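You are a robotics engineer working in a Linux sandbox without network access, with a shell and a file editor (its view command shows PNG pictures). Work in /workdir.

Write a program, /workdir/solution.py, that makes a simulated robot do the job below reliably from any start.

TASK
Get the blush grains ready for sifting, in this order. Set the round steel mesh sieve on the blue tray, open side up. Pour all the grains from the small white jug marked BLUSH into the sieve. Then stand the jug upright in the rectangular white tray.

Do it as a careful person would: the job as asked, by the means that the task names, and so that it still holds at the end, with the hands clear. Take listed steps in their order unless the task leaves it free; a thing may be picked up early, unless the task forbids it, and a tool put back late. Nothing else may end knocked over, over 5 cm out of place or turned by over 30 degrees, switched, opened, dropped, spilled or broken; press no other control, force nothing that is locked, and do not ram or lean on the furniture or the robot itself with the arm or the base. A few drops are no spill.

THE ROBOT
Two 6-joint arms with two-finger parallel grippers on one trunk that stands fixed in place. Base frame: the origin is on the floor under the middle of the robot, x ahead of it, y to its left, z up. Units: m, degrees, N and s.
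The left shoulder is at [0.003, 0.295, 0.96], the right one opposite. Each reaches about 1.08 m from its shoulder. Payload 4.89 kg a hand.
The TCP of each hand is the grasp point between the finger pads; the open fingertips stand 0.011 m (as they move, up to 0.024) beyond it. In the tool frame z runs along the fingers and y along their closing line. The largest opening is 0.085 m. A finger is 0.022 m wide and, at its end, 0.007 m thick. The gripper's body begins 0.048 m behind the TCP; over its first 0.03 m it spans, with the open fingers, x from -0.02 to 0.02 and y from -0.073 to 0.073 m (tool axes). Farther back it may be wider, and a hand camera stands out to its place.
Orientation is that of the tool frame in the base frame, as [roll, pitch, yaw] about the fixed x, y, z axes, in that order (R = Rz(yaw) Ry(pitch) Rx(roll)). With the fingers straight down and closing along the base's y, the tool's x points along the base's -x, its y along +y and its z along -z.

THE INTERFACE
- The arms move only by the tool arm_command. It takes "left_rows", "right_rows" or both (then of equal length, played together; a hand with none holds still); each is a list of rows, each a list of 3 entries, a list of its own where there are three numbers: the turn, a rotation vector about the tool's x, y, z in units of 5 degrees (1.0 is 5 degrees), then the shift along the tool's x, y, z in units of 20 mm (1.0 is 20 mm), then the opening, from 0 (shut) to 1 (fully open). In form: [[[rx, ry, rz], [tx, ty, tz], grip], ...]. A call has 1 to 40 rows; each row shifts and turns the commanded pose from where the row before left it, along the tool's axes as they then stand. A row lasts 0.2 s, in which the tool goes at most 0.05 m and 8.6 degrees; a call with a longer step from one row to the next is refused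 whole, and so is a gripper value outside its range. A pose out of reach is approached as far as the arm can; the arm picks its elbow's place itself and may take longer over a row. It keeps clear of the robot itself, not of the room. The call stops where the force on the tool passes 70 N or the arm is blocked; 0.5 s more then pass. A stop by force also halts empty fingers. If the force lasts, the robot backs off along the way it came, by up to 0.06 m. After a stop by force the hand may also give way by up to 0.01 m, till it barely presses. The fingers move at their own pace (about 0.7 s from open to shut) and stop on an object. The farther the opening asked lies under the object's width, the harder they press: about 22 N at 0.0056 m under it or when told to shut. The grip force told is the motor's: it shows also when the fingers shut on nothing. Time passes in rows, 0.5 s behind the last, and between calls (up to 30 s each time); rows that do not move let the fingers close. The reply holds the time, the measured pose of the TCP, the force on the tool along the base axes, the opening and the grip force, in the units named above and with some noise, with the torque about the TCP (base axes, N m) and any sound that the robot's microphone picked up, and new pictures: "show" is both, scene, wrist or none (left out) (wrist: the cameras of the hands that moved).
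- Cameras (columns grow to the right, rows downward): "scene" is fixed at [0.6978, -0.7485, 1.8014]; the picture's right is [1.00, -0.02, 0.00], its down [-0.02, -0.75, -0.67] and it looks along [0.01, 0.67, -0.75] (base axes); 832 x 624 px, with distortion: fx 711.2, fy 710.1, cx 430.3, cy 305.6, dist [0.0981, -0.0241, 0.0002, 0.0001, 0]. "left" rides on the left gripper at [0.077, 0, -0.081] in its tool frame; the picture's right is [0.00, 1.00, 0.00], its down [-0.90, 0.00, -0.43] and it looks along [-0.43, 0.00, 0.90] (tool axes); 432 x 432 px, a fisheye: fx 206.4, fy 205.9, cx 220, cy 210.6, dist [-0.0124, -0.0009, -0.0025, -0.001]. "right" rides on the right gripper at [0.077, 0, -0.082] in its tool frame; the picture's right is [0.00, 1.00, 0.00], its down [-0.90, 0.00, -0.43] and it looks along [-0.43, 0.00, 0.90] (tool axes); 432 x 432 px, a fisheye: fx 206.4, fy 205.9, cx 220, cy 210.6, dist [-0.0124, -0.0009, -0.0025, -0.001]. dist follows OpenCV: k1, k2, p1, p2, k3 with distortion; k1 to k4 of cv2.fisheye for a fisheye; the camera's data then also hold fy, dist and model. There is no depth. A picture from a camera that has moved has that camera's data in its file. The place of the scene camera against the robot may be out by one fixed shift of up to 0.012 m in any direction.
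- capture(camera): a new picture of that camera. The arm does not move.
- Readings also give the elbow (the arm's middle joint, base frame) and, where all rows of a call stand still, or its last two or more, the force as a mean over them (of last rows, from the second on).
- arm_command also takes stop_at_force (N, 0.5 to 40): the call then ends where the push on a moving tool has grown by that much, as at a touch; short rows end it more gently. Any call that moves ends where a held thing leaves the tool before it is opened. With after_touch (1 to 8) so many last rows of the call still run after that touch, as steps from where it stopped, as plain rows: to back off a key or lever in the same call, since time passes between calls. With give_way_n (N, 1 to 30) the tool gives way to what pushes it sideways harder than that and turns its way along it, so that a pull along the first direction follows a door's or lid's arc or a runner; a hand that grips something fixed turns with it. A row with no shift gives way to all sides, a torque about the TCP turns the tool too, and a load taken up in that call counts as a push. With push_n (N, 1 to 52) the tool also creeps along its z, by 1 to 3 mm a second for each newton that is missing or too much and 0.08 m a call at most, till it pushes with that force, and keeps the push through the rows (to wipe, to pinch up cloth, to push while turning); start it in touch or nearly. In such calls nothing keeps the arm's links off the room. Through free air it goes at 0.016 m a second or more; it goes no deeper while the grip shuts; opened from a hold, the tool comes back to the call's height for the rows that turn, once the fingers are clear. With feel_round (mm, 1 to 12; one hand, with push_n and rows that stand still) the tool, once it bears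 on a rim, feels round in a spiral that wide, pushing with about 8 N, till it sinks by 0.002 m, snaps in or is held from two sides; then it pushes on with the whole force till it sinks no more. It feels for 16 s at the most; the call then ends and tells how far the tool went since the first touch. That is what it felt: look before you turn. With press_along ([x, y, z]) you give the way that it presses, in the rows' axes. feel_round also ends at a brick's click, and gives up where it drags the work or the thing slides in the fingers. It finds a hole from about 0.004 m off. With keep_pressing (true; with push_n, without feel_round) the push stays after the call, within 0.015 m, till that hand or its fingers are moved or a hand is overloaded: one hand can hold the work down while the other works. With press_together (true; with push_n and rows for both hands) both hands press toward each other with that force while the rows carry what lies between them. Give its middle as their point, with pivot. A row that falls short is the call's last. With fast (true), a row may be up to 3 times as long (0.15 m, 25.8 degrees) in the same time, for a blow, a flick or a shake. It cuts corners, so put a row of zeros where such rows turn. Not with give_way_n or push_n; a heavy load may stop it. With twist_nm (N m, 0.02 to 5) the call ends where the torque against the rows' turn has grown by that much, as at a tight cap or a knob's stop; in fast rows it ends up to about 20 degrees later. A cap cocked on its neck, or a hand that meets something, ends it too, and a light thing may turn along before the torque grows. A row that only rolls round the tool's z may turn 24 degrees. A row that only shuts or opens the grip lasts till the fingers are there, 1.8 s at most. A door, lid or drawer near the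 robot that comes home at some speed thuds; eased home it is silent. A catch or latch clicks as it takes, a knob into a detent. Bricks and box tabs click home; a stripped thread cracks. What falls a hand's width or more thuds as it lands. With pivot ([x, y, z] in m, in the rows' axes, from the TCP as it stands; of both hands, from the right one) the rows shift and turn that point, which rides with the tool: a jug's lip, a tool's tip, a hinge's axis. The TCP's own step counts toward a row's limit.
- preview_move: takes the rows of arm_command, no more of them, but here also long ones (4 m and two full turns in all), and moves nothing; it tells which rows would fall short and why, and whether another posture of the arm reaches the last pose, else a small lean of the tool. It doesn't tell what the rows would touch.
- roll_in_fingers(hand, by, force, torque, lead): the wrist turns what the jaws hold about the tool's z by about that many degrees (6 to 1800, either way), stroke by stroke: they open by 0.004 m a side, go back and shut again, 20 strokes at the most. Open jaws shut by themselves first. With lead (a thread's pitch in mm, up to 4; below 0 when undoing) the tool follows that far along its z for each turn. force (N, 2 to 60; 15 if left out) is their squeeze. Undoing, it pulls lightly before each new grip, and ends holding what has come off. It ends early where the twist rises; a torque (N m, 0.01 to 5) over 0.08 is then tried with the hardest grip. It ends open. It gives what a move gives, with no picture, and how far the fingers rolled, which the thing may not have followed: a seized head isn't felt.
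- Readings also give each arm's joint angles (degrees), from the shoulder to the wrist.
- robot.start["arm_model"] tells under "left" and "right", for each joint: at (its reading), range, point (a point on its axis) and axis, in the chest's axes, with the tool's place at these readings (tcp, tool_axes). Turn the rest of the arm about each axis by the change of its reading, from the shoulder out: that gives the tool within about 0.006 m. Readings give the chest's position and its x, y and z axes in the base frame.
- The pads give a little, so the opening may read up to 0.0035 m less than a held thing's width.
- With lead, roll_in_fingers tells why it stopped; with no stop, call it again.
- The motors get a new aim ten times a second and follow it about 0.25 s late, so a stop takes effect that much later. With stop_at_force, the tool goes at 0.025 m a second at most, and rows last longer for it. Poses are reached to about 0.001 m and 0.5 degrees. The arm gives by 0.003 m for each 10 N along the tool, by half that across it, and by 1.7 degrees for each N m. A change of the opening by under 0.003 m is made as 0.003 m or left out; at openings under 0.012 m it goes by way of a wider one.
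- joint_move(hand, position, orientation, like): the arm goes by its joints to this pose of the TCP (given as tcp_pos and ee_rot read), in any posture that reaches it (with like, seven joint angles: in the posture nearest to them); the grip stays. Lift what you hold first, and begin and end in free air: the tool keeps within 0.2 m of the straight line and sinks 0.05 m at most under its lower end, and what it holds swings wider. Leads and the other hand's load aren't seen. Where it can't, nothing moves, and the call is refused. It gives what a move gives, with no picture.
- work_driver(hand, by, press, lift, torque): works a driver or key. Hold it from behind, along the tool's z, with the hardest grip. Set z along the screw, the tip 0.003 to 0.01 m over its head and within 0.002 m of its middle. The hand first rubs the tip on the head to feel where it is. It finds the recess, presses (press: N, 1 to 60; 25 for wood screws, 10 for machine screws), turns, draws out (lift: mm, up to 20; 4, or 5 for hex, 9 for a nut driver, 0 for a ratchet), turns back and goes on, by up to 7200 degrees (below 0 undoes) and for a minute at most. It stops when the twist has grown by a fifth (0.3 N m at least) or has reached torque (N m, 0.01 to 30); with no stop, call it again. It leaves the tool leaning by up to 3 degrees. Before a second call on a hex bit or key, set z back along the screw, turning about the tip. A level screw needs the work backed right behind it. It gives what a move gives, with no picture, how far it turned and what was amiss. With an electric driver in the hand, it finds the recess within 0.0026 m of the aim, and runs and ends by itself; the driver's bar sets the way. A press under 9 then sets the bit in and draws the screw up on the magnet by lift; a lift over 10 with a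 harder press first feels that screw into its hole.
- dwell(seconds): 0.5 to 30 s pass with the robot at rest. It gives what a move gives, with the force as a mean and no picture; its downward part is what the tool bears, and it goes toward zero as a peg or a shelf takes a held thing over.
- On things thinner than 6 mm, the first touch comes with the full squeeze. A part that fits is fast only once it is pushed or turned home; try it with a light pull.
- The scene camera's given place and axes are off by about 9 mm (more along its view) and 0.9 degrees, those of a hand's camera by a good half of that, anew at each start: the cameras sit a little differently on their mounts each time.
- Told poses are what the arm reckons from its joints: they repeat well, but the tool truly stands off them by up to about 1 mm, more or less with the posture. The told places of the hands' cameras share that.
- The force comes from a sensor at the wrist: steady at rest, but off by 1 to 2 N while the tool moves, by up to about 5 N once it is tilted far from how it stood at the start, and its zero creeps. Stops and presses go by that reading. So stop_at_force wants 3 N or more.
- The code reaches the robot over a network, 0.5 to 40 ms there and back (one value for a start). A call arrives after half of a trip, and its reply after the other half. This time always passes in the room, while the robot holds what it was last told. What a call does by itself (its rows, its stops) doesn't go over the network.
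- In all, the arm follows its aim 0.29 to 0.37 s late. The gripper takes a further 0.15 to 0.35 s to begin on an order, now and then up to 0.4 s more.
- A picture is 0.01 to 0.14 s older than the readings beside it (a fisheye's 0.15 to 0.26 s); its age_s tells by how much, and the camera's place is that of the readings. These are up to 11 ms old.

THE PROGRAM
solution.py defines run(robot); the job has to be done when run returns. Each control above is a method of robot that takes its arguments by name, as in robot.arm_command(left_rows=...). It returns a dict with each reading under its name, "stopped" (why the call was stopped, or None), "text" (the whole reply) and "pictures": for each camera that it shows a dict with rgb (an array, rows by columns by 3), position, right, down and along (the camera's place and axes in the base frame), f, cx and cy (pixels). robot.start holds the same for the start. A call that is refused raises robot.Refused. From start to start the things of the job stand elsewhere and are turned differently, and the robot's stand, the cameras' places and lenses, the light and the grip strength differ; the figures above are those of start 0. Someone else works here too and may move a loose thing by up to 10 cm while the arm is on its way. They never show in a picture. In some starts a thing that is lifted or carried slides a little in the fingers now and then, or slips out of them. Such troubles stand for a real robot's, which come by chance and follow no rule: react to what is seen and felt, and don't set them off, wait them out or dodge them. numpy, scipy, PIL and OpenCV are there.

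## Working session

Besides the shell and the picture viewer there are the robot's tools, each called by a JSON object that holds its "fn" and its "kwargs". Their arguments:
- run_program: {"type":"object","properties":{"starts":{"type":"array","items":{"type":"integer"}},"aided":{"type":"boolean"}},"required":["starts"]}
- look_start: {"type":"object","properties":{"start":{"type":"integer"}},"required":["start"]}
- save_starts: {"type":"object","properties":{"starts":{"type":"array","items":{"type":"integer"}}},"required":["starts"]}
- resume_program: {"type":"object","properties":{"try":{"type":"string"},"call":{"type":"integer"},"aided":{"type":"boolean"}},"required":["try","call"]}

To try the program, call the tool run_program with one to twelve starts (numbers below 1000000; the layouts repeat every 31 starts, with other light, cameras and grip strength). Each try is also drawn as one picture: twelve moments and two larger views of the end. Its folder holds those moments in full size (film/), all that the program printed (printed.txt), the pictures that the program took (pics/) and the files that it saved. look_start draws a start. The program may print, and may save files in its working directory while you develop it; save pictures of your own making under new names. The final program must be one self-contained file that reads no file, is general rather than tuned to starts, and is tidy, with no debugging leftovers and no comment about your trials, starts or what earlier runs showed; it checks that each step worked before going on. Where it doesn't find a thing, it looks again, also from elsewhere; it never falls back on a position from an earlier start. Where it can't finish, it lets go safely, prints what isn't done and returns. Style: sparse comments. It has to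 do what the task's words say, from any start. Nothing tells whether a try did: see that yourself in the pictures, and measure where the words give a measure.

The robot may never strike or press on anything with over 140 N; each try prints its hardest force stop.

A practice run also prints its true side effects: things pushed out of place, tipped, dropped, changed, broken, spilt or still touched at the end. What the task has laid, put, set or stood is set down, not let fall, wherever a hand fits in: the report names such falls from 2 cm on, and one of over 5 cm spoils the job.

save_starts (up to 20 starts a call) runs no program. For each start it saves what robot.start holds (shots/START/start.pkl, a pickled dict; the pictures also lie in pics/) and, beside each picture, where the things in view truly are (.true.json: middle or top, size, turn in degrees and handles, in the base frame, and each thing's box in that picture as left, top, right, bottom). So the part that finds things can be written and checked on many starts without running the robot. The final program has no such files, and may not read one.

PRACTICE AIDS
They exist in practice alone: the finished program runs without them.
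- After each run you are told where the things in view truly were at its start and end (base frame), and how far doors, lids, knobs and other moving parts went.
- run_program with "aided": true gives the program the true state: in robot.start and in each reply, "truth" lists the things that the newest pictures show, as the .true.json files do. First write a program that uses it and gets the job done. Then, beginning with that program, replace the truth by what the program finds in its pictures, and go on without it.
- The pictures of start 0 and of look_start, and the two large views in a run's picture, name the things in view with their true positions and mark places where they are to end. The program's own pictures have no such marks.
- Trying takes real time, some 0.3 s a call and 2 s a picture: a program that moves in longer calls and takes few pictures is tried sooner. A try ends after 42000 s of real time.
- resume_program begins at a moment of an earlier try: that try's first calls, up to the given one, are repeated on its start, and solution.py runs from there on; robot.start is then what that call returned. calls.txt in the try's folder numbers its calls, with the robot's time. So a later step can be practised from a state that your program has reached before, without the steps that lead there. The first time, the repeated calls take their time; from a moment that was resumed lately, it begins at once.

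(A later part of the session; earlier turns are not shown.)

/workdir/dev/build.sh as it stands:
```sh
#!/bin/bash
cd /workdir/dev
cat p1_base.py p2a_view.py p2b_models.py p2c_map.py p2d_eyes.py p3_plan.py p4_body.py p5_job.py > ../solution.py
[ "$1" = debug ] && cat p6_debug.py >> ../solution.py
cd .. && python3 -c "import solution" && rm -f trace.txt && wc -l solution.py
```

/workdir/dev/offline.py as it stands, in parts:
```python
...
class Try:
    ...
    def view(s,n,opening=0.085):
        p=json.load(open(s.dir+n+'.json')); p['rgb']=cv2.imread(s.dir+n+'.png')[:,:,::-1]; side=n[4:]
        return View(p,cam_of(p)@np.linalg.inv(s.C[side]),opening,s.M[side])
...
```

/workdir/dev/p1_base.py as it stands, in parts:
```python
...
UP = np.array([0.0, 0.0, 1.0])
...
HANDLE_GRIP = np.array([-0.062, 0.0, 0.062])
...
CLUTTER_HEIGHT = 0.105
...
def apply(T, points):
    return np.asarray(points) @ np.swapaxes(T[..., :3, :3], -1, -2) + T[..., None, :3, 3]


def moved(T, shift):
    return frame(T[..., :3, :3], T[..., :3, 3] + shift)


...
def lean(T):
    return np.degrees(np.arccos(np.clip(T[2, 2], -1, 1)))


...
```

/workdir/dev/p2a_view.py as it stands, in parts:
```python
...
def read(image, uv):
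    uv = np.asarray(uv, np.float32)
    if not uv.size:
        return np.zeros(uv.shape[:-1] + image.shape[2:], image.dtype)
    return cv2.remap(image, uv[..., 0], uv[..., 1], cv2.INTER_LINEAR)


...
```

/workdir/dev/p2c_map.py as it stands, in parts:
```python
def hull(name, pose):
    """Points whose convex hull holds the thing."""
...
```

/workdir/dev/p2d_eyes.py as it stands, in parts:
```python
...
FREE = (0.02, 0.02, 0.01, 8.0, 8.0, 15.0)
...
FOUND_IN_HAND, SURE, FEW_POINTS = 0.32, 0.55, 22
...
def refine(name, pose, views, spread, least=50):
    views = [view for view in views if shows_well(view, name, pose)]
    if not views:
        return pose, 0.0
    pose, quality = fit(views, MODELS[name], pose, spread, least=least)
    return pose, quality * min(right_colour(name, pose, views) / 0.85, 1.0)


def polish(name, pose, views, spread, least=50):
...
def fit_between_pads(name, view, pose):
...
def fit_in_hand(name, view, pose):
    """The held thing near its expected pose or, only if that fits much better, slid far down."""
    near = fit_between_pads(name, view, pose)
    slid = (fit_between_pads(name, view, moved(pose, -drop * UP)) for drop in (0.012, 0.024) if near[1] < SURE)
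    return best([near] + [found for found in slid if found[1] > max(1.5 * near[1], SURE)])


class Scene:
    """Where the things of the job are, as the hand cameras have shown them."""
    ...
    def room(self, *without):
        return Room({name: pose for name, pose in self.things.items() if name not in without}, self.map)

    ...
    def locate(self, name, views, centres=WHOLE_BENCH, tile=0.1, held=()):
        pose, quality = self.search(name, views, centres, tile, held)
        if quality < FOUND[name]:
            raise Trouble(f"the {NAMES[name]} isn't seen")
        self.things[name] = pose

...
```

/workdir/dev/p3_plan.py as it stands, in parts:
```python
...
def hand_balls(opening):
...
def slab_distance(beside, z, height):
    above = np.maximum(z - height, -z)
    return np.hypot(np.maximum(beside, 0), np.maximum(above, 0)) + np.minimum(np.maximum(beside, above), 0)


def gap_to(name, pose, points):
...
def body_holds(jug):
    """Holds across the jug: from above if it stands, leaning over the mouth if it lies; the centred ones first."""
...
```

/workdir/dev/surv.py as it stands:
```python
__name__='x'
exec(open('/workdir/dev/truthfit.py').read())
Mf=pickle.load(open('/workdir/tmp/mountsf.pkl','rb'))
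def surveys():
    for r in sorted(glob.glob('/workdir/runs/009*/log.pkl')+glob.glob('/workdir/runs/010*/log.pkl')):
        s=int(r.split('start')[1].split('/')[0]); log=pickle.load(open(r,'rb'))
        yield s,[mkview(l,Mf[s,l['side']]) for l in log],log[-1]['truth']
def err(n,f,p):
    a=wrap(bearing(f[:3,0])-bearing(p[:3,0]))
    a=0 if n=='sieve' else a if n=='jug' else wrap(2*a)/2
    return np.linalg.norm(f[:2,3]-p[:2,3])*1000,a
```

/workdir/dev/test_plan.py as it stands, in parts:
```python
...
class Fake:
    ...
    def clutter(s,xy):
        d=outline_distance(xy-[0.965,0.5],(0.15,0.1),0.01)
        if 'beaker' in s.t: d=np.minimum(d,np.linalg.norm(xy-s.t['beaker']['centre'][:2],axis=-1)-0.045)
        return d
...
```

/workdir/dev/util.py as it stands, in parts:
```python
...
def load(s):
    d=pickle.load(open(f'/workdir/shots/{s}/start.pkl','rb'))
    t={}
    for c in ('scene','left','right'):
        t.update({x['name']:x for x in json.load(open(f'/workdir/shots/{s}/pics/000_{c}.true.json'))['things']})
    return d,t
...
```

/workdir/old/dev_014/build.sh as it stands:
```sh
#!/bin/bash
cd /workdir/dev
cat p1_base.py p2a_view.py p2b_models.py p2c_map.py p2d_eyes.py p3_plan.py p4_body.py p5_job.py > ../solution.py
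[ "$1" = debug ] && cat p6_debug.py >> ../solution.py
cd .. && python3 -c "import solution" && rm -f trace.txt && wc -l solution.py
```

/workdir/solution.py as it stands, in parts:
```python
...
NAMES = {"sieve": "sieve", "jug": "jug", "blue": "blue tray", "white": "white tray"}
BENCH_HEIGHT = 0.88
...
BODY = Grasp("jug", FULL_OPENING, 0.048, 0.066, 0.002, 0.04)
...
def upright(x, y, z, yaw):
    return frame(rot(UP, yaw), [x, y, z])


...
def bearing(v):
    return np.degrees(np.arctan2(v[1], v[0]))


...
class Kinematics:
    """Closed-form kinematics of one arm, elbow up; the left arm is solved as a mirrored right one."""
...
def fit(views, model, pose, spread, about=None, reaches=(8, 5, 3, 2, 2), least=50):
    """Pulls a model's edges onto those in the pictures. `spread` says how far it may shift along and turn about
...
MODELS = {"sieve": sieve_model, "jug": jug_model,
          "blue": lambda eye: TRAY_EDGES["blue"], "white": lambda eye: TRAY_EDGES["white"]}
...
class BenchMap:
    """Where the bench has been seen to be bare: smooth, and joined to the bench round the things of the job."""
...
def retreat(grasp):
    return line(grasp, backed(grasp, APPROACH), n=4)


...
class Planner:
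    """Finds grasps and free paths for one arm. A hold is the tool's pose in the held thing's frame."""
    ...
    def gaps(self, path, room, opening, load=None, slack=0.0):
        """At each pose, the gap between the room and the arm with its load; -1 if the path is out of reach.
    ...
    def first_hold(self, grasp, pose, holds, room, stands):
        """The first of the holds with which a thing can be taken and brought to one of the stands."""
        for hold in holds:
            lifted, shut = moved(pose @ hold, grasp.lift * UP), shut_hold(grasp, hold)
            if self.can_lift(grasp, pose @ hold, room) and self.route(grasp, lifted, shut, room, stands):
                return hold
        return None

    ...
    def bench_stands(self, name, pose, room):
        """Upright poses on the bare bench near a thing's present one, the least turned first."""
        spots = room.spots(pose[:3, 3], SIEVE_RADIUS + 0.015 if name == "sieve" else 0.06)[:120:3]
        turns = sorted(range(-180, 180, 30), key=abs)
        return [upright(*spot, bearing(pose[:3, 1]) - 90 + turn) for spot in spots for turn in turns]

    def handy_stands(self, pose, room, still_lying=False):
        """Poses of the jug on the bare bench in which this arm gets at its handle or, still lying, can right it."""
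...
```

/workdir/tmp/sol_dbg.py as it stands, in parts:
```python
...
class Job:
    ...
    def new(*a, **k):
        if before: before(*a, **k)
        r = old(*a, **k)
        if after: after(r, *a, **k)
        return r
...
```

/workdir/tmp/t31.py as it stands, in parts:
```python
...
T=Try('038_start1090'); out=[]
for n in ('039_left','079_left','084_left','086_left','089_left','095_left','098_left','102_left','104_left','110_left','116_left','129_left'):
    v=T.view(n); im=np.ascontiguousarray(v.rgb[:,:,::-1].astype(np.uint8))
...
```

View /workdir/tmp/e0.png

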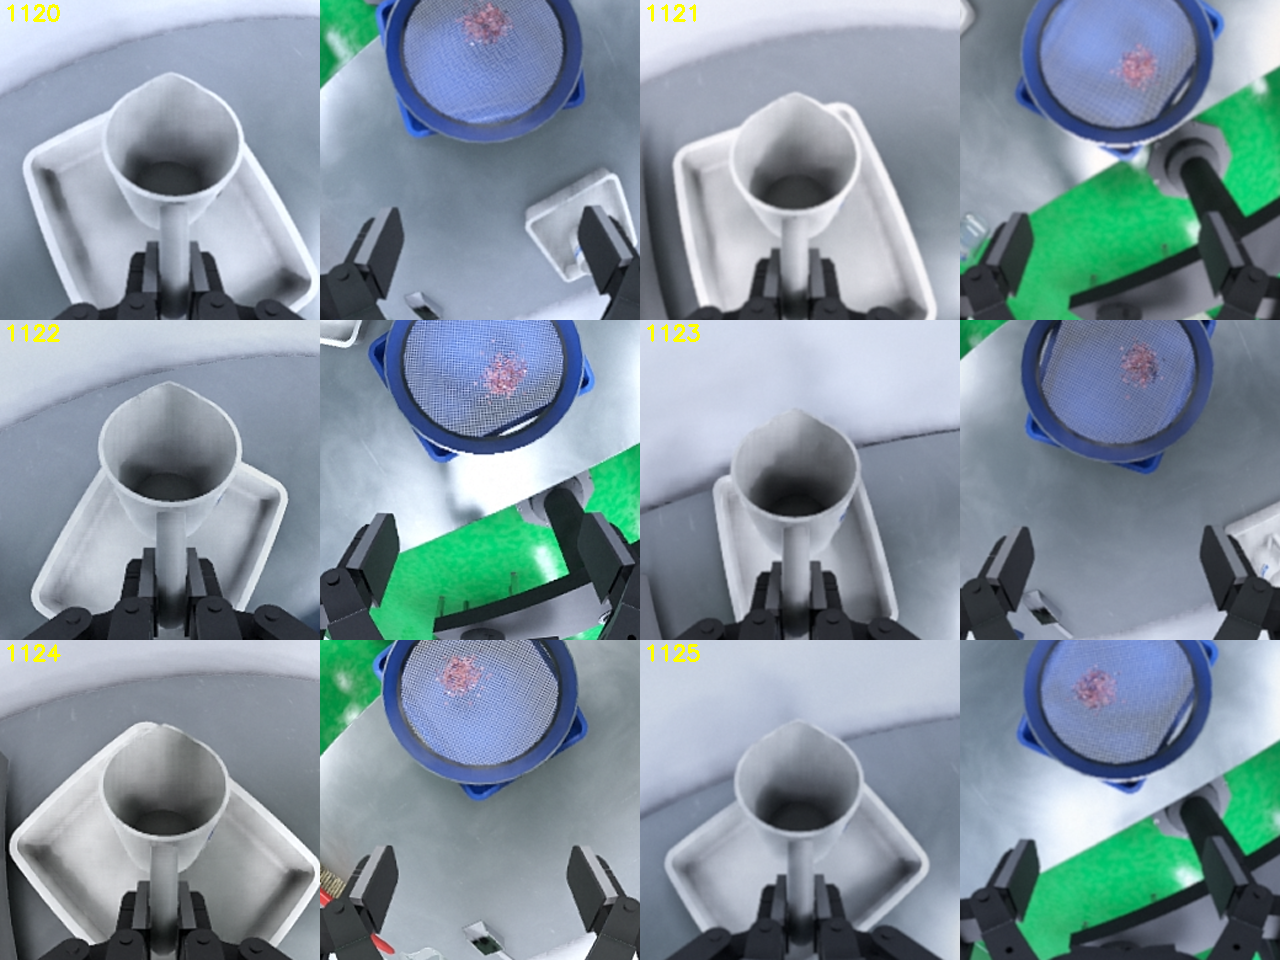

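View /workdir/tmp/e1.png

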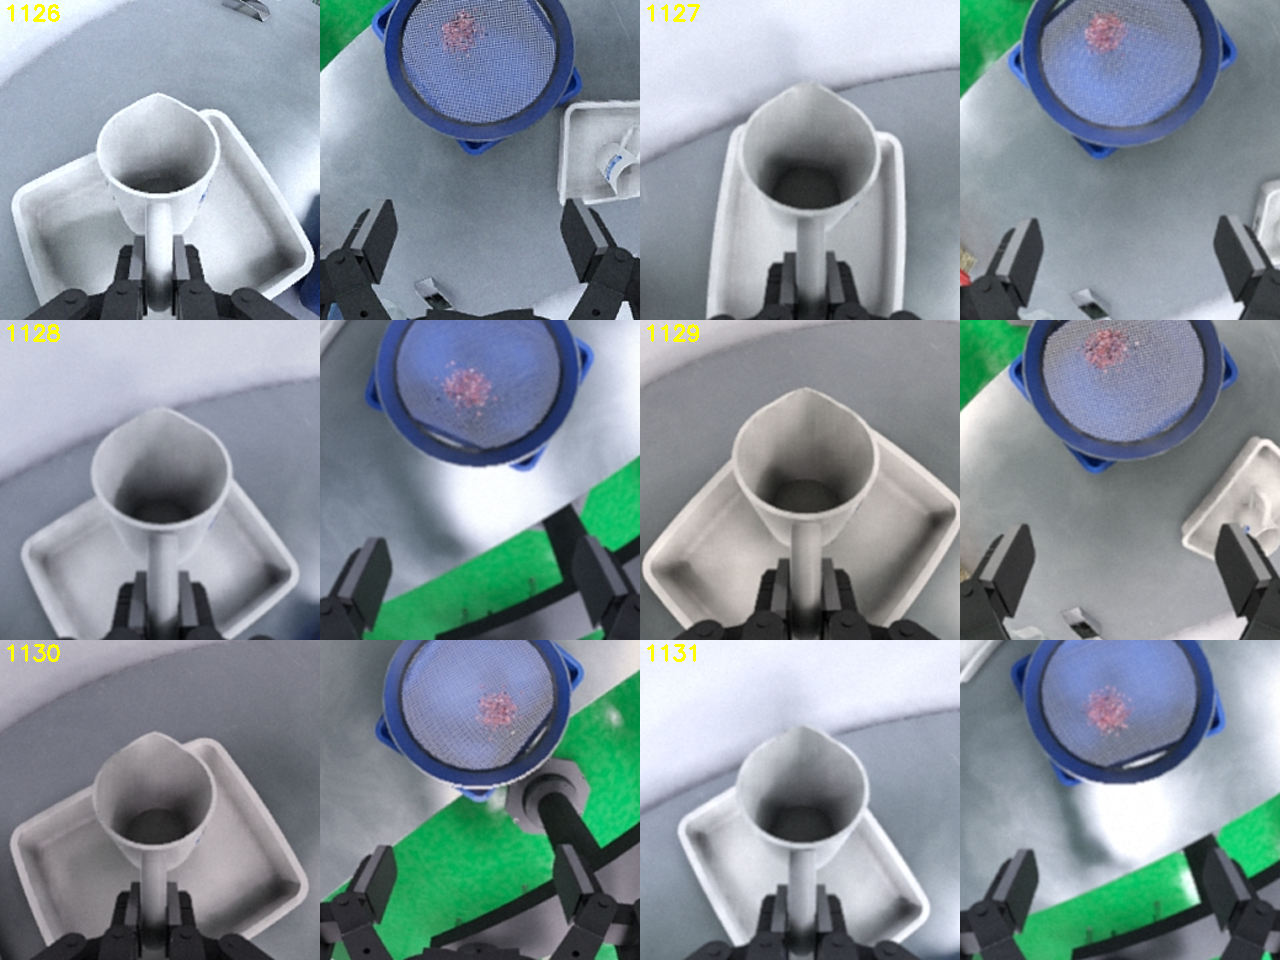

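View /workdir/tmp/a.png

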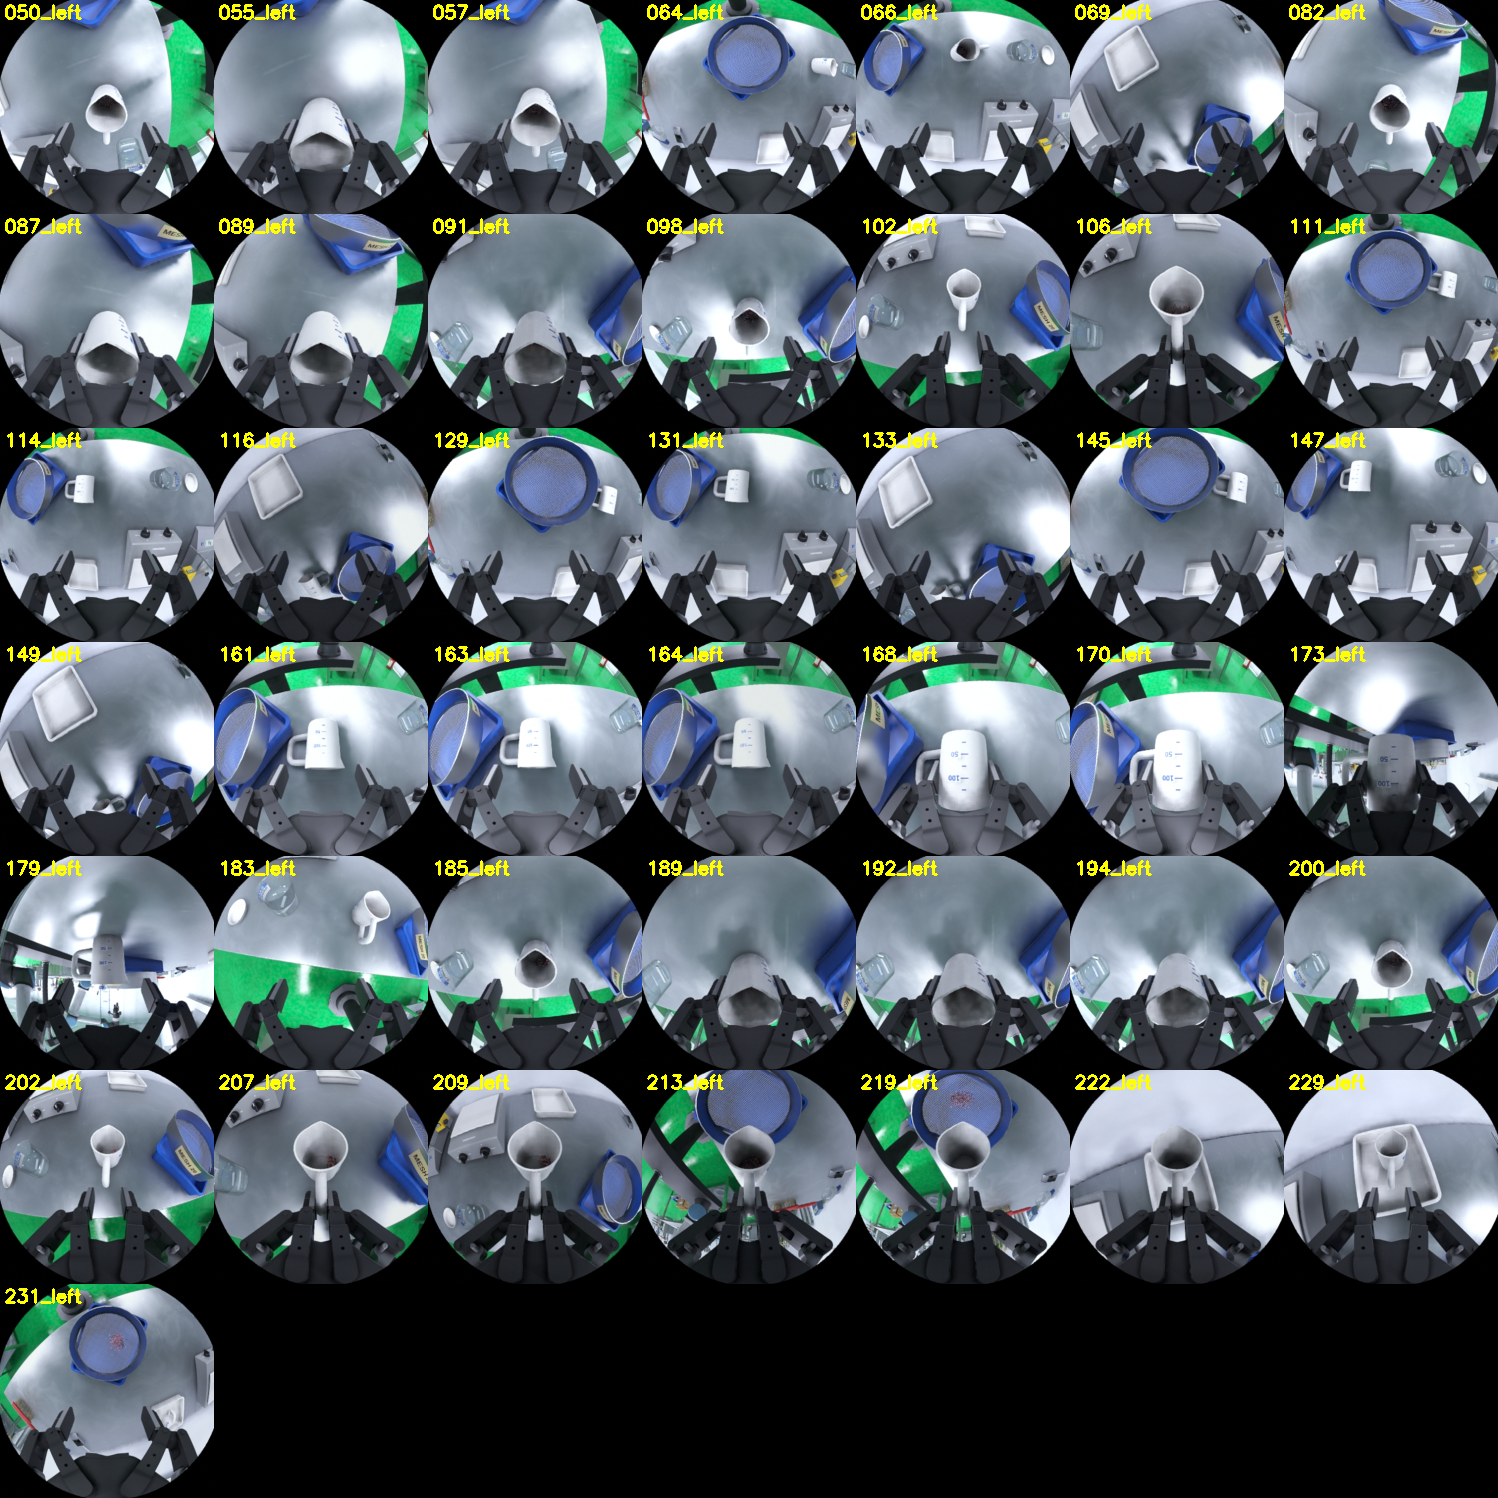

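```bash
cd /workdir; ls runs/046_start1121/pics | grep png | tr '\n' ' '; python3 - <<'E'
from PIL import Image, ImageDraw
import glob,os
a=[f'runs/046_start1123/pics/{n}_left.png' for n in ('131','161','183')]
b=[p for p in sorted(glob.glob('runs/046_start1121/pics/*_left.png')) if int(os.path.basename(p)[:3])>40][1:4]
W=Image.new('RGB',(1680,1120))
for i,p in enumerate(a+b):
    m=Image.open(p).convert('RGB').resize((560,560),Image.BICUBIC); ImageDraw.Draw(m).text((4,4),p[9:],fill=(255,255,0)); W.paste(m,((i%3)*560,(i//3)*560))
W.save('tmp/a.png')
E
```

```text
000_left.png 000_right.png 000_scene.png 004_left.png 006_left.png 009_left.png 013_right.png 016_right.png 019_right.png 024_right.png 029_right.png 031_right.png 034_right.png 041_right.png 045_left.png 051_left.png 053_left.png 056_left.png 059_left.png 061_left.png 065_left.png 067_left.png 070_left.png 073_left.png 076_left.png 078_left.png 081_left.png 084_left.png 086_left.png 090_left.png 092_left.png 095_left.png 097_left.png 101_left.png 110_left.png 113_left.png 115_left.png 119_right.png 121_right.png 124_right.png 128_left.png 133_left.png 135_left.png 139_left.png 145_left.png 148_left.png 155_left.png 158_left.png 
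```

View /workdir/tmp/a.png

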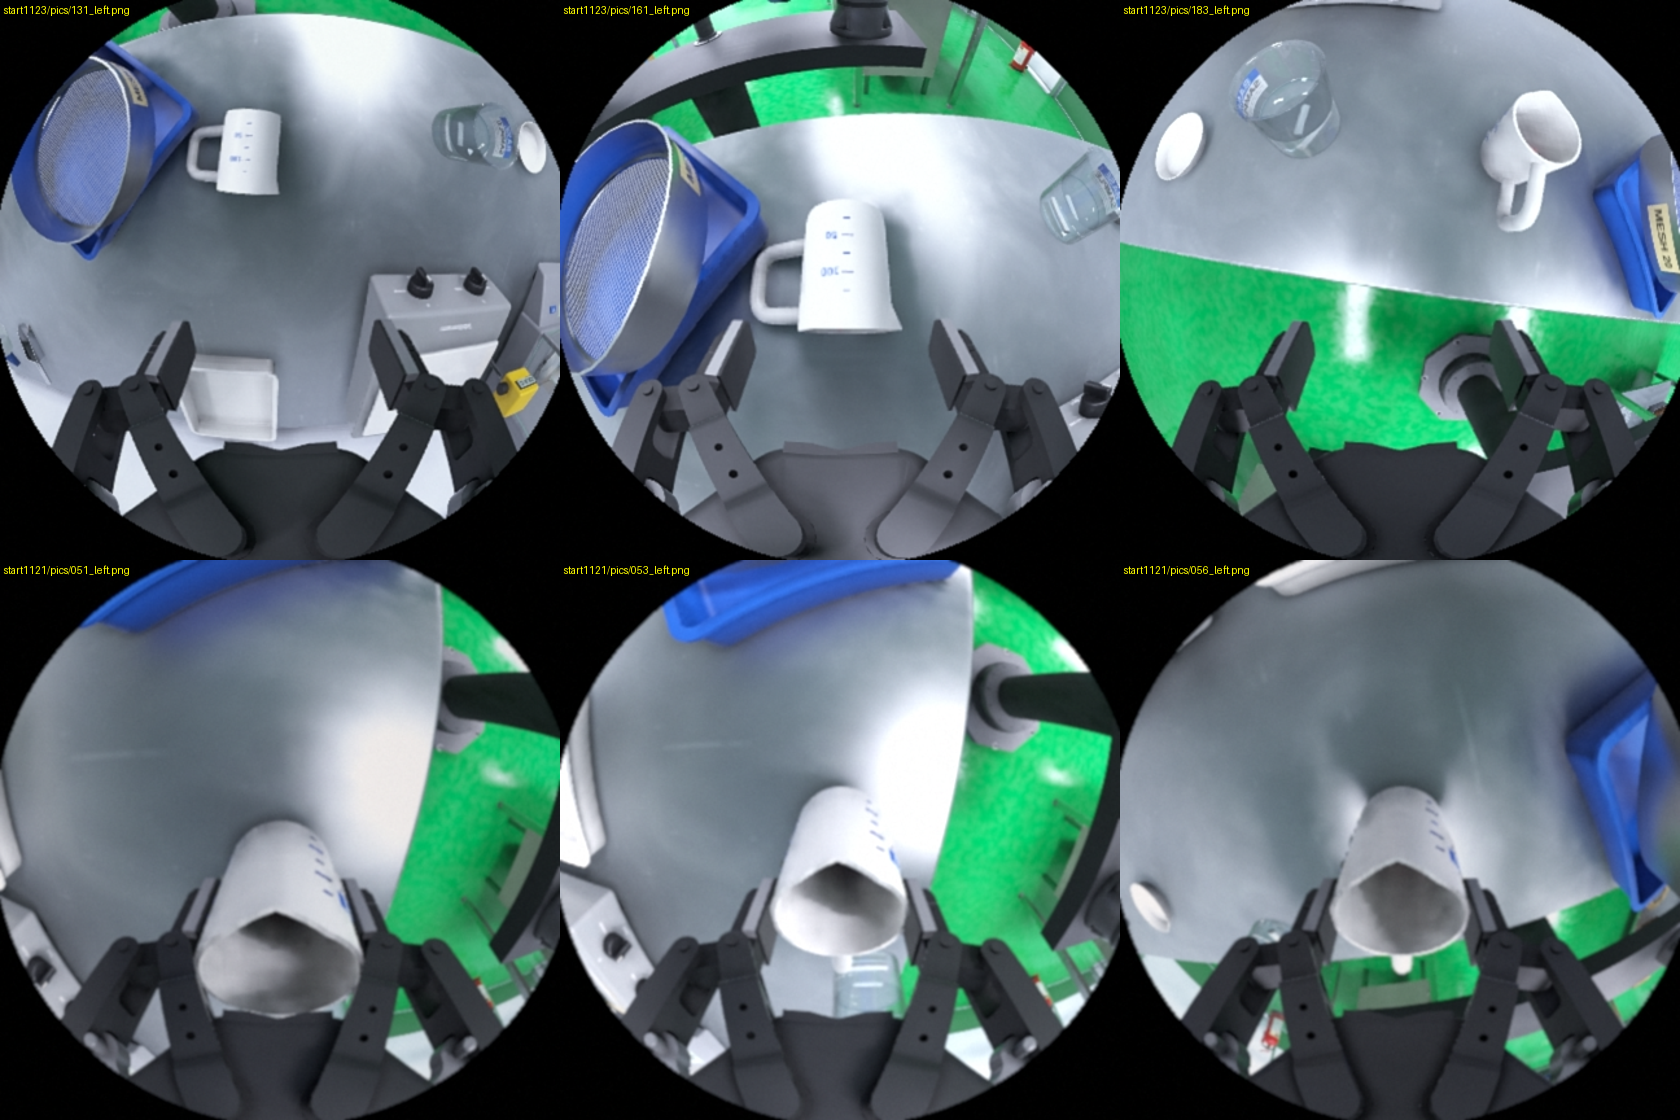

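{"fn": "save_starts", "kwargs": {"starts": [1121,1123]}}

```text
shots/1121: start.pkl, pics/000_scene.true.json, pics/000_right.true.json, pics/000_left.true.json
shots/1123: start.pkl, pics/000_scene.true.json, pics/000_right.true.json, pics/000_left.true.json
```

```bash
cd /workdir; cat > tmp/t38.py <<'E'
exec(open('/workdir/dev/offline.py').read())
for run,names in (('046_start1121',('051','053','056','059','101')),('046_start1123',('055','057'))):
  T=Try(run); hold=body_holds(np.eye(4))[0]
  for n in names:
    v=T.view(n+'_left',0.059); P=v.tool@np.linalg.inv(hold); row=[]
    for d in (0,0.012,0.024,0.036):
        f,q=fit_between_pads('jug',v,moved(P,-d*UP)); row.append(f"{q:.2f} z{(np.linalg.inv(f)@v.tool)[2,3]*1000:.0f} l{lean(f):.0f}")
    f,q=fit_in_hand('jug',v,P); print(run,n,v.tool[2,3].round(3),' | '.join(row),'->',round(q,2))
    if q>FOUND_IN_HAND: hold=np.linalg.inv(f)@v.tool
E
python3 tmp/t38.py
```

```text
046_start1121 051 0.928 0.39 z47 l0 | 0.37 z63 l5 | 0.36 z65 l6 | 0.18 z92 l10 -> 0.39
046_start1121 053 0.968 0.17 z49 l8 | 0.50 z78 l9 | 0.54 z78 l9 | 0.53 z79 l9 -> 0.17
046_start1121 056 0.967 0.13 z53 l18 | 0.40 z76 l9 | 0.51 z78 l8 | 0.52 z78 l8 -> 0.13
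046_start1121 059 0.967 0.15 z51 l19 | 0.38 z76 l8 | 0.52 z78 l8 | 0.52 z78 l8 -> 0.15
046_start1121 101 0.968 0.24 z53 l1 | 0.34 z68 l2 | 0.50 z77 l4 | 0.51 z77 l4 -> 0.24
046_start1123 055 0.928 0.47 z47 l0 | 0.43 z57 l3 | 0.29 z72 l3 | 0.22 z85 l4 -> 0.47
046_start1123 057 0.968 0.34 z58 l6 | 0.32 z64 l2 | 0.68 z87 l0 | 0.71 z87 l0 -> 0.68
```

```bash
cd /workdir; sed -i 's/found\[1\] > max(1.5 \* near\[1\], SURE)\])/found[1] > 1.5 * max(near[1], FOUND_IN_HAND)])/' dev/p2d_eyes.py; dev/build.sh; diff old/final_candidate5.py solution.py; cat > tmp/t39.py <<'E'
exec(open('/workdir/dev/offline.py').read())
import os, solution
T=Try('046_start1123'); names=sorted(os.path.basename(p)[:-4] for p in glob.glob(T.dir+'*.png'))
L=Planner(Kinematics(T.start,'left')); sc=Scene(); out=[]
sc.things=dict(sieve=upright(.648,.118,.93,0),jug=upright(.7,.33,.88,0),blue=upright(.65,.117,.88,-47),white=upright(1.071,.243,.88,-3))
for first in ('111_left','129_left','145_left'):
    i=names.index(first); views=[T.view(n) for n in names[i:i+6]]
    for n in NAMES: sc.locate(n,views)
    sc.map=BenchMap(views,sc.things); sc.front=sc.map.front; jug=sc.things['jug']; room=sc.room('jug'); out.append((dict(sc.things),sc.map.__dict__))
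    print(first,{n:p[:3,3].round(3).tolist() for n,p in sc.things.items()},round(lean(jug)),round(bearing(jug[:3,2])))
    for r in (0.05,0.06):
        solution.FOREARM_RADIUS=r; H=body_holds(jug)
        print(' ',r,[int(1000*L.gaps(retreat(jug@h),room,0.085).min()) for h in H])
        print('   ',[L.first_hold(BODY,jug,H,room,st) is not None for st in (L.handy_stands(jug,room),L.bench_stands('jug',jug,room),L.handy_stands(jug,room,True))],flush=True)
pickle.dump(out,open('tmp/s1123.pkl','wb'))
E
time python3 tmp/t39.py
```

```text
1447 solution.py
637c637
<     return best([near] + [found for found in slid if found[1] > max(1.5 * near[1], SURE)])
---
>     return best([near] + [found for found in slid if found[1] > 1.5 * max(near[1], FOUND_IN_HAND)])
111_left {'sieve': [0.647, 0.117, 0.93], 'jug': [0.641, 0.312, 0.908], 'blue': [0.648, 0.116, 0.88], 'white': [1.072, 0.242, 0.88]} 89 -6
  0.05 [-1000, -37, -1000, -39, -1000, -1000, -1000, -40, -1000, -31, -1000, -25, -1000, -23, -1000, -31, -1000, -31, -1000, -1000, -1000, -31, -1000, -30, -1000, -25, -1000, -13, -1000, -43, -1000, -40, -1000, -1000, -1000, -38, -1000, -28, -25, -26, -13, -28]
    [False, False, False]
  0.06 [-1000, -37, -1000, -39, -1000, -1000, -1000, -40, -1000, -31, -1000, -25, -1000, -23, -1000, -31, -1000, -31, -1000, -1000, -1000, -31, -1000, -30, -1000, -25, -1000, -13, -1000, -43, -1000, -40, -1000, -1000, -1000, -38, -1000, -28, -25, -26, -13, -28]
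    [False, False, False]
129_left {'sieve': [0.647, 0.117, 0.93], 'jug': [0.641, 0.313, 0.907], 'blue': [0.649, 0.116, 0.88], 'white': [1.072, 0.243, 0.88]} 89 -7
  0.05 [-1000, -30, -1000, -31, -1000, -1000, -1000, -32, -1000, -21, -9, -9, -9, -9, -1000, -25, -1000, -25, -1000, -1000, -1000, -23, -1000, -17, -1000, -6, -1000, -1, -1000, -39, -1000, -38, -1000, -1000, -1000, -38, -17, -27, -6, -17, -1, -17]
    [False, False, False]
  0.06 [-1000, -30, -1000, -31, -1000, -1000, -1000, -32, -1000, -21, -9, -9, -9, -9, -1000, -25, -1000, -25, -1000, -1000, -1000, -23, -1000, -17, -1000, -6, -1000, -1, -1000, -39, -1000, -38, -1000, -1000, -1000, -38, -17, -27, -6, -17, -1, -17]
    [False, False, False]
145_left {'sieve': [0.647, 0.116, 0.93], 'jug': [0.641, 0.312, 0.908], 'blue': [0.649, 0.117, 0.88], 'white': [1.072, 0.242, 0.88]} 89 -7
  0.05 [-1000, -37, -1000, -40, -1000, -1000, -1000, -38, -1000, -28, -22, -22, -22, -22, -1000, -31, -1000, -32, -1000, -1000, -1000, -32, -1000, -28, -1000, -19, -1000, -13, -1000, -39, -1000, -39, -1000, -1000, -1000, -37, -28, -28, -19, -23, -13, -26]
    [False, False, False]
  0.06 [-1000, -37, -1000, -40, -1000, -1000, -1000, -38, -1000, -28, -22, -22, -22, -22, -1000, -31, -1000, -32, -1000, -1000, -1000, -32, -1000, -28, -1000, -19, -1000, -13, -1000, -39, -1000, -39, -1000, -1000, -1000, -37, -28, -28, -19, -23, -13, -26]
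    [False, False, False]
real	0m48.855s
user	0m48.074s
sys	0m0.304s
```

```bash
cd /workdir; cat > tmp/t40.py <<'E'
exec(open('/workdir/dev/offline.py').read())
out=[]
for th,md in pickle.load(open('tmp/s1123.pkl','rb')):
    im=np.dstack([(md['distance']>0)*200]*3).astype(np.uint8)
    xy = BenchMap.CORNER + BenchMap.CELL * np.moveaxis(np.indices(BenchMap.SIZE), 0, -1)
    for n,p in th.items():
        for c in ((hull(n,p)[:,:2]-BenchMap.CORNER)/BenchMap.CELL).astype(int): im[c[0],c[1]]=(0,0,255)
    out.append(im[60:200,230:400])
    m=BenchMap.__new__(BenchMap); m.__dict__.update(md); jug=th['jug']
    for k in (1,9):
        P=retreat(jug@body_holds(jug)[k]); b=hand_balls(0.085); pts=apply(P,b[:,:3])
        print({n:round((gap_to(n,p,pts)-b[:,3]).min(),3) for n,p in th.items() if n!='jug'},'clutter',(slab_distance(m.clutter(pts[...,:2]),pts[...,2]-.88,CLUTTER_HEIGHT)-b[:,3]).min().round(3))
cv2.imwrite('tmp/a.png',cv2.resize(np.hstack(out),None,fx=3,fy=3,interpolation=0))
E
python3 tmp/t40.py
```

```text
{'sieve': np.float64(0.028), 'blue': np.float64(0.022), 'white': np.float64(0.144)} clutter -0.037
{'sieve': np.float64(0.021), 'blue': np.float64(0.017), 'white': np.float64(0.23)} clutter -0.031
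{'sieve': np.float64(0.027), 'blue': np.float64(0.021), 'white': np.float64(0.143)} clutter -0.03
{'sieve': np.float64(0.02), 'blue': np.float64(0.015), 'white': np.float64(0.229)} clutter -0.021
{'sieve': np.float64(0.027), 'blue': np.float64(0.021), 'white': np.float64(0.142)} clutter -0.037
{'sieve': np.float64(0.02), 'blue': np.float64(0.016), 'white': np.float64(0.229)} clutter -0.029
```

View /workdir/tmp/a.png

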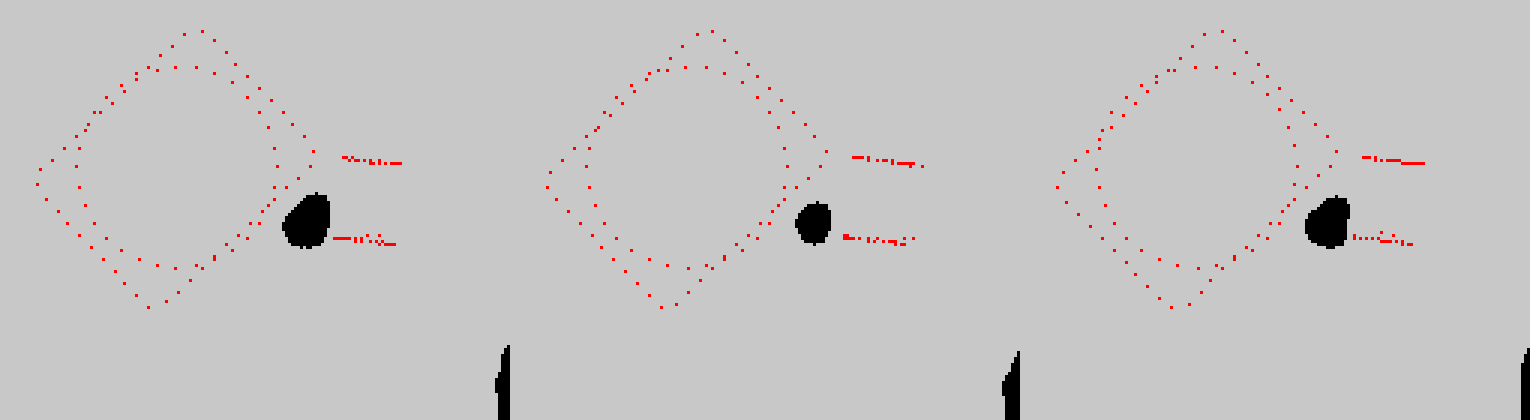

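```bash
cd /workdir; cat > tmp/t41.py <<'E'
exec(open('/workdir/dev/offline.py').read())
import os
T=Try('046_start1123'); names=sorted(os.path.basename(p)[:-4] for p in glob.glob(T.dir+'*.png'))
for first,(th,md) in zip(('111_left','129_left','145_left'),pickle.load(open('tmp/s1123.pkl','rb'))):
    i=names.index(first); views=[T.view(n) for n in names[i:i+6]]; jug=th['jug']
    print(first,'handle at',apply(jug,HANDLE_GRIP)[0].round(3))
    for turn in range(0,360,20):
        p,q=refine('jug',jug@upright(0,0,0,turn),views,FREE); print('   ',turn,round(q,2),apply(p,HANDLE_GRIP)[0].round(3),round(hull('jug',p)[:,2].min(),3))
E
python3 tmp/t41.py | head -40; cat dev/test_lying.py; cat dev/logs.py
```

```text
111_left handle at [0.705 0.312 0.848]
    0 0.54 [0.705 0.312 0.848] 0.832
    20 0.53 [0.708 0.335 0.855] 0.838
    40 0.48 [0.71  0.35  0.868] 0.852
    60 0.46 [0.711 0.361 0.884] 0.871
    80 0.44 [0.71  0.367 0.909] 0.878
    100 0.44 [0.709 0.364 0.929] 0.878
    120 0.43 [0.708 0.354 0.947] 0.879
    140 0.48 [0.705 0.334 0.965] 0.875
    160 0.49 [0.703 0.321 0.97 ] 0.873
    180 0.48 [0.701 0.304 0.972] 0.872
    200 0.5 [0.699 0.279 0.965] 0.874
    220 0.49 [0.697 0.261 0.953] 0.878
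    240 0.44 [0.696 0.247 0.93 ] 0.878
    260 0.52 [0.696 0.246 0.893] 0.878
    280 0.53 [0.696 0.246 0.892] 0.878
    300 0.54 [0.697 0.246 0.891] 0.879
    320 0.43 [0.701 0.268 0.861] 0.843
    340 0.44 [0.704 0.296 0.849] 0.832
129_left handle at [0.707 0.334 0.853]
    0 0.61 [0.707 0.334 0.853] 0.837
    20 0.55 [0.708 0.351 0.866] 0.851
    40 0.51 [0.709 0.362 0.883] 0.872
    60 0.44 [0.71  0.367 0.903] 0.878
    80 0.42 [0.709 0.364 0.927] 0.878
    100 0.42 [0.708 0.354 0.947] 0.878
    120 0.43 [0.707 0.344 0.957] 0.877
    140 0.48 [0.703 0.319 0.969] 0.872
    160 0.49 [0.701 0.299 0.97 ] 0.871
    180 0.49 [0.699 0.279 0.964] 0.874
    200 0.51 [0.697 0.26  0.949] 0.877
    220 0.5 [0.696 0.249 0.932] 0.877
    240 0.55 [0.696 0.246 0.891] 0.878
    260 0.52 [0.696 0.246 0.89 ] 0.877
    280 0.44 [0.695 0.253 0.875] 0.862
    300 0.47 [0.699 0.272 0.857] 0.841
    320 0.48 [0.704 0.294 0.848] 0.831
    340 0.53 [0.705 0.314 0.847] 0.831
145_left handle at [0.704 0.308 0.847]
    0 0.51 [0.704 0.307 0.847] 0.832
exec(open('/workdir/dev/logs.py').read())
import multiprocessing as mp
st=pickle.load(open(glob.glob('/workdir/shots/0/start.pkl')[0],'rb'))
S=pickle.load(open('/workdir/tmp/scenes.pkl','rb'))
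class R: start=st; Refused=KeyError
def one(a):
    s,seed=a; rng=np.random.default_rng(seed*1000+s)
    job=Job(R); sc=job.scene; sc.things=dict(S[s][0]); sc.map=BenchMap.__new__(BenchMap); sc.map.__dict__.update(S[s][1])
    sc.things['sieve']=sc.seats()[0]; home=sc.things['jug'][:3,3]; room=sc.room('jug')
    for _ in range(300):
        P=moved(frame(rot(UP,rng.uniform(0,360))@rot([0,1,0],88)@rot(UP,rng.choice([109,-109])),(BENCH_HEIGHT+JUG_FOOT_RADIUS)*UP),np.r_[home[:2]+rng.normal(size=2)*0.08,0])
        pts=apply(P,BALLS['jug'][:,:3])
        if (room.aside(pts)-BALLS['jug'][:,3]).min()>0.002 and pts[:,0].min()>sc.map.front-0.01: break
    sc.things['jug']=P; steps=[]; t0=time.time()
    class Stop(Exception): pass
    def take(h,grasp,choose):
        if grasp is HANDLE: raise Stop
        h.grasp,h.hold=grasp,choose(); h.at=moved(sc.things['jug']@h.hold,grasp.lift*UP)
    def set_down(h,stands,*b):
        path,stand=need(h.plan.route(h.grasp,h.at,h.hold,h.room(),stands()),'no route'); sc.things['jug']=stand; steps.append(h.side[0])
    Hand.grip,Hand.set_down,Hand.park,Hand.lift=take,set_down,lambda h:None,lambda h:None
    res='loop'
    try:
        for _ in range(4): job.serve_jug()
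    except Stop: res='ok'
    except Trouble as t: res='FAIL '+str(t)[:25]
    c=apply(P,[0,0,.04])[0]
    return s,seed,res,''.join(steps),c[:2].round(2).tolist(),round(bearing(P[:3,2])),round(float(room.aside(c[None])[0]),3),round(time.time()-t0)
import builtins; sys.modules['x']=sys.modules['__main__']
with mp.Pool(os.cpu_count()) as p: out=p.map(one,[(s,k) for s in S for k in range(int(sys.argv[1]))],1)
print(collections.Counter((o[2],len(o[3])) for o in out),'max time',max(o[-1] for o in out))
for o in out:
    if o[2]!='ok': print(o)
exec(open('/workdir/dev/surv.py').read())
def getlog(r): return pickle.load(open(f'/workdir/runs/{r}/log.pkl','rb'))
def view_of(l): return mkview(l,l['mount'])
def shown(l,items=(),scale=1.0,label=''):
    v=view_of(l); im=np.ascontiguousarray(v.rgb[:,:,::-1].astype(np.uint8))
    for n,P,col,*vv in items:
        w=vv[0] if vv else v
        pts=w.outline(MODELS[n],P)[0]
        if len(pts): draw(im,aspic(v),pts,col)
    cv2.putText(im,label,(4,16),0,0.5,(0,255,255),1)
    return cv2.resize(im,None,fx=scale,fy=scale,interpolation=cv2.INTER_CUBIC) if scale!=1 else im
```

```bash
cd /workdir; python3 - <<'E'
def sub(f,a,b):
    s=open(f).read(); assert s.count(a)==1,(f,a); open(f,'w').write(s.replace(a,b))
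sub('dev/p2d_eyes.py','''    pose, quality = fit(views, MODELS[name], pose, spread, least=least)
''','''    pose, quality = fit(views, MODELS[name], pose, spread, least=least)
    if name == "jug" and apply(pose, HANDLE_GRIP)[0, 2] < BENCH_HEIGHT - 0.005:
        return pose, 0.0
''')
E
dev/build.sh; python3 tmp/t39.py | cut -c1-200; python3 tmp/t38.py; cp solution.py old/final_candidate6.py; md5sum solution.py; awk 'length>120' solution.py | wc -l; ls tmp/seed.pkl tmp/drops.json 2>&1
```

```text
1449 solution.py
111_left {'sieve': [0.647, 0.117, 0.93], 'jug': [0.641, 0.312, 0.908], 'blue': [0.648, 0.116, 0.88], 'white': [1.072, 0.242, 0.88]} 89 -7
  0.05 [-1000, 18, -1000, 18, -1000, -1000, -1000, 18, -1000, 16, 11, 11, -1000, 1, -1000, 18, -1000, 18, -1000, -1000, -1000, 18, -1000, 18, -1000, 16, -1000, 6, -1000, 15, -1000, 16, -1000, -1000, -
    [True, True, True]
  0.06 [-1000, 18, -1000, 18, -1000, -1000, -1000, 18, -1000, 16, 11, 11, -1000, 1, -1000, 18, -1000, 18, -1000, -1000, -1000, 18, -1000, 18, -1000, 16, -1000, 6, -1000, 15, -1000, 16, -1000, -1000, -
    [True, True, True]
129_left {'sieve': [0.647, 0.117, 0.93], 'jug': [0.641, 0.313, 0.907], 'blue': [0.649, 0.116, 0.88], 'white': [1.072, 0.243, 0.88]} 89 -7
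  0.05 [-1000, 18, -1000, 18, -1000, -1000, -1000, 18, 15, 15, 10, 10, 0, 0, -1000, 18, -1000, 18, -1000, -1000, -1000, 18, -1000, 18, 5, 15, -1000, 5, -1000, 14, -1000, 15, -1000, -1000, -1000, 15, 1
    [True, True, True]
  0.06 [-1000, 18, -1000, 18, -1000, -1000, -1000, 18, 15, 15, 10, 10, 0, 0, -1000, 18, -1000, 18, -1000, -1000, -1000, 18, -1000, 18, 5, 15, -1000, 5, -1000, 14, -1000, 15, -1000, -1000, -1000, 15, 1
    [True, True, True]
145_left {'sieve': [0.647, 0.116, 0.93], 'jug': [0.641, 0.312, 0.909], 'blue': [0.649, 0.117, 0.88], 'white': [1.072, 0.242, 0.88]} 90 -7
  0.05 [-1000, 18, -1000, 18, -1000, -1000, -1000, 18, -1000, 15, 10, 10, -1000, 1, -1000, 18, -1000, 18, -1000, -1000, -1000, 18, -1000, 18, -1000, 15, -1000, 6, -1000, 14, -1000, 15, -1000, -1000, -
    [True, True, True]
  0.06 [-1000, 18, -1000, 18, -1000, -1000, -1000, 18, -1000, 15, 10, 10, -1000, 1, -1000, 18, -1000, 18, -1000, -1000, -1000, 18, -1000, 18, -1000, 15, -1000, 6, -1000, 14, -1000, 15, -1000, -1000, -
    [True, True, True]
046_start1121 051 0.928 0.39 z47 l0 | 0.37 z63 l5 | 0.36 z65 l6 | 0.18 z92 l10 -> 0.39
046_start1121 053 0.968 0.17 z49 l8 | 0.50 z78 l9 | 0.54 z78 l9 | 0.53 z79 l9 -> 0.54
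046_start1121 056 0.967 0.52 z78 l8 | 0.49 z78 l9 | 0.30 z97 l14 | 0.18 z109 l15 -> 0.52
046_start1121 059 0.967 0.52 z78 l8 | 0.46 z78 l8 | 0.29 z97 l13 | 0.18 z112 l27 -> 0.52
046_start1121 101 0.968 0.51 z77 l4 | 0.49 z77 l4 | 0.29 z92 l7 | 0.15 z111 l29 -> 0.51
046_start1123 055 0.928 0.47 z47 l0 | 0.43 z57 l3 | 0.29 z72 l3 | 0.22 z85 l4 -> 0.47
046_start1123 057 0.968 0.34 z58 l6 | 0.32 z64 l2 | 0.68 z87 l0 | 0.71 z87 l0 -> 0.68
7aab8d70c94fa7b02be025f29530a03a  solution.py
0
ls: cannot access 'tmp/seed.pkl': No such file or directory
ls: cannot access 'tmp/drops.json': No such file or directory
```

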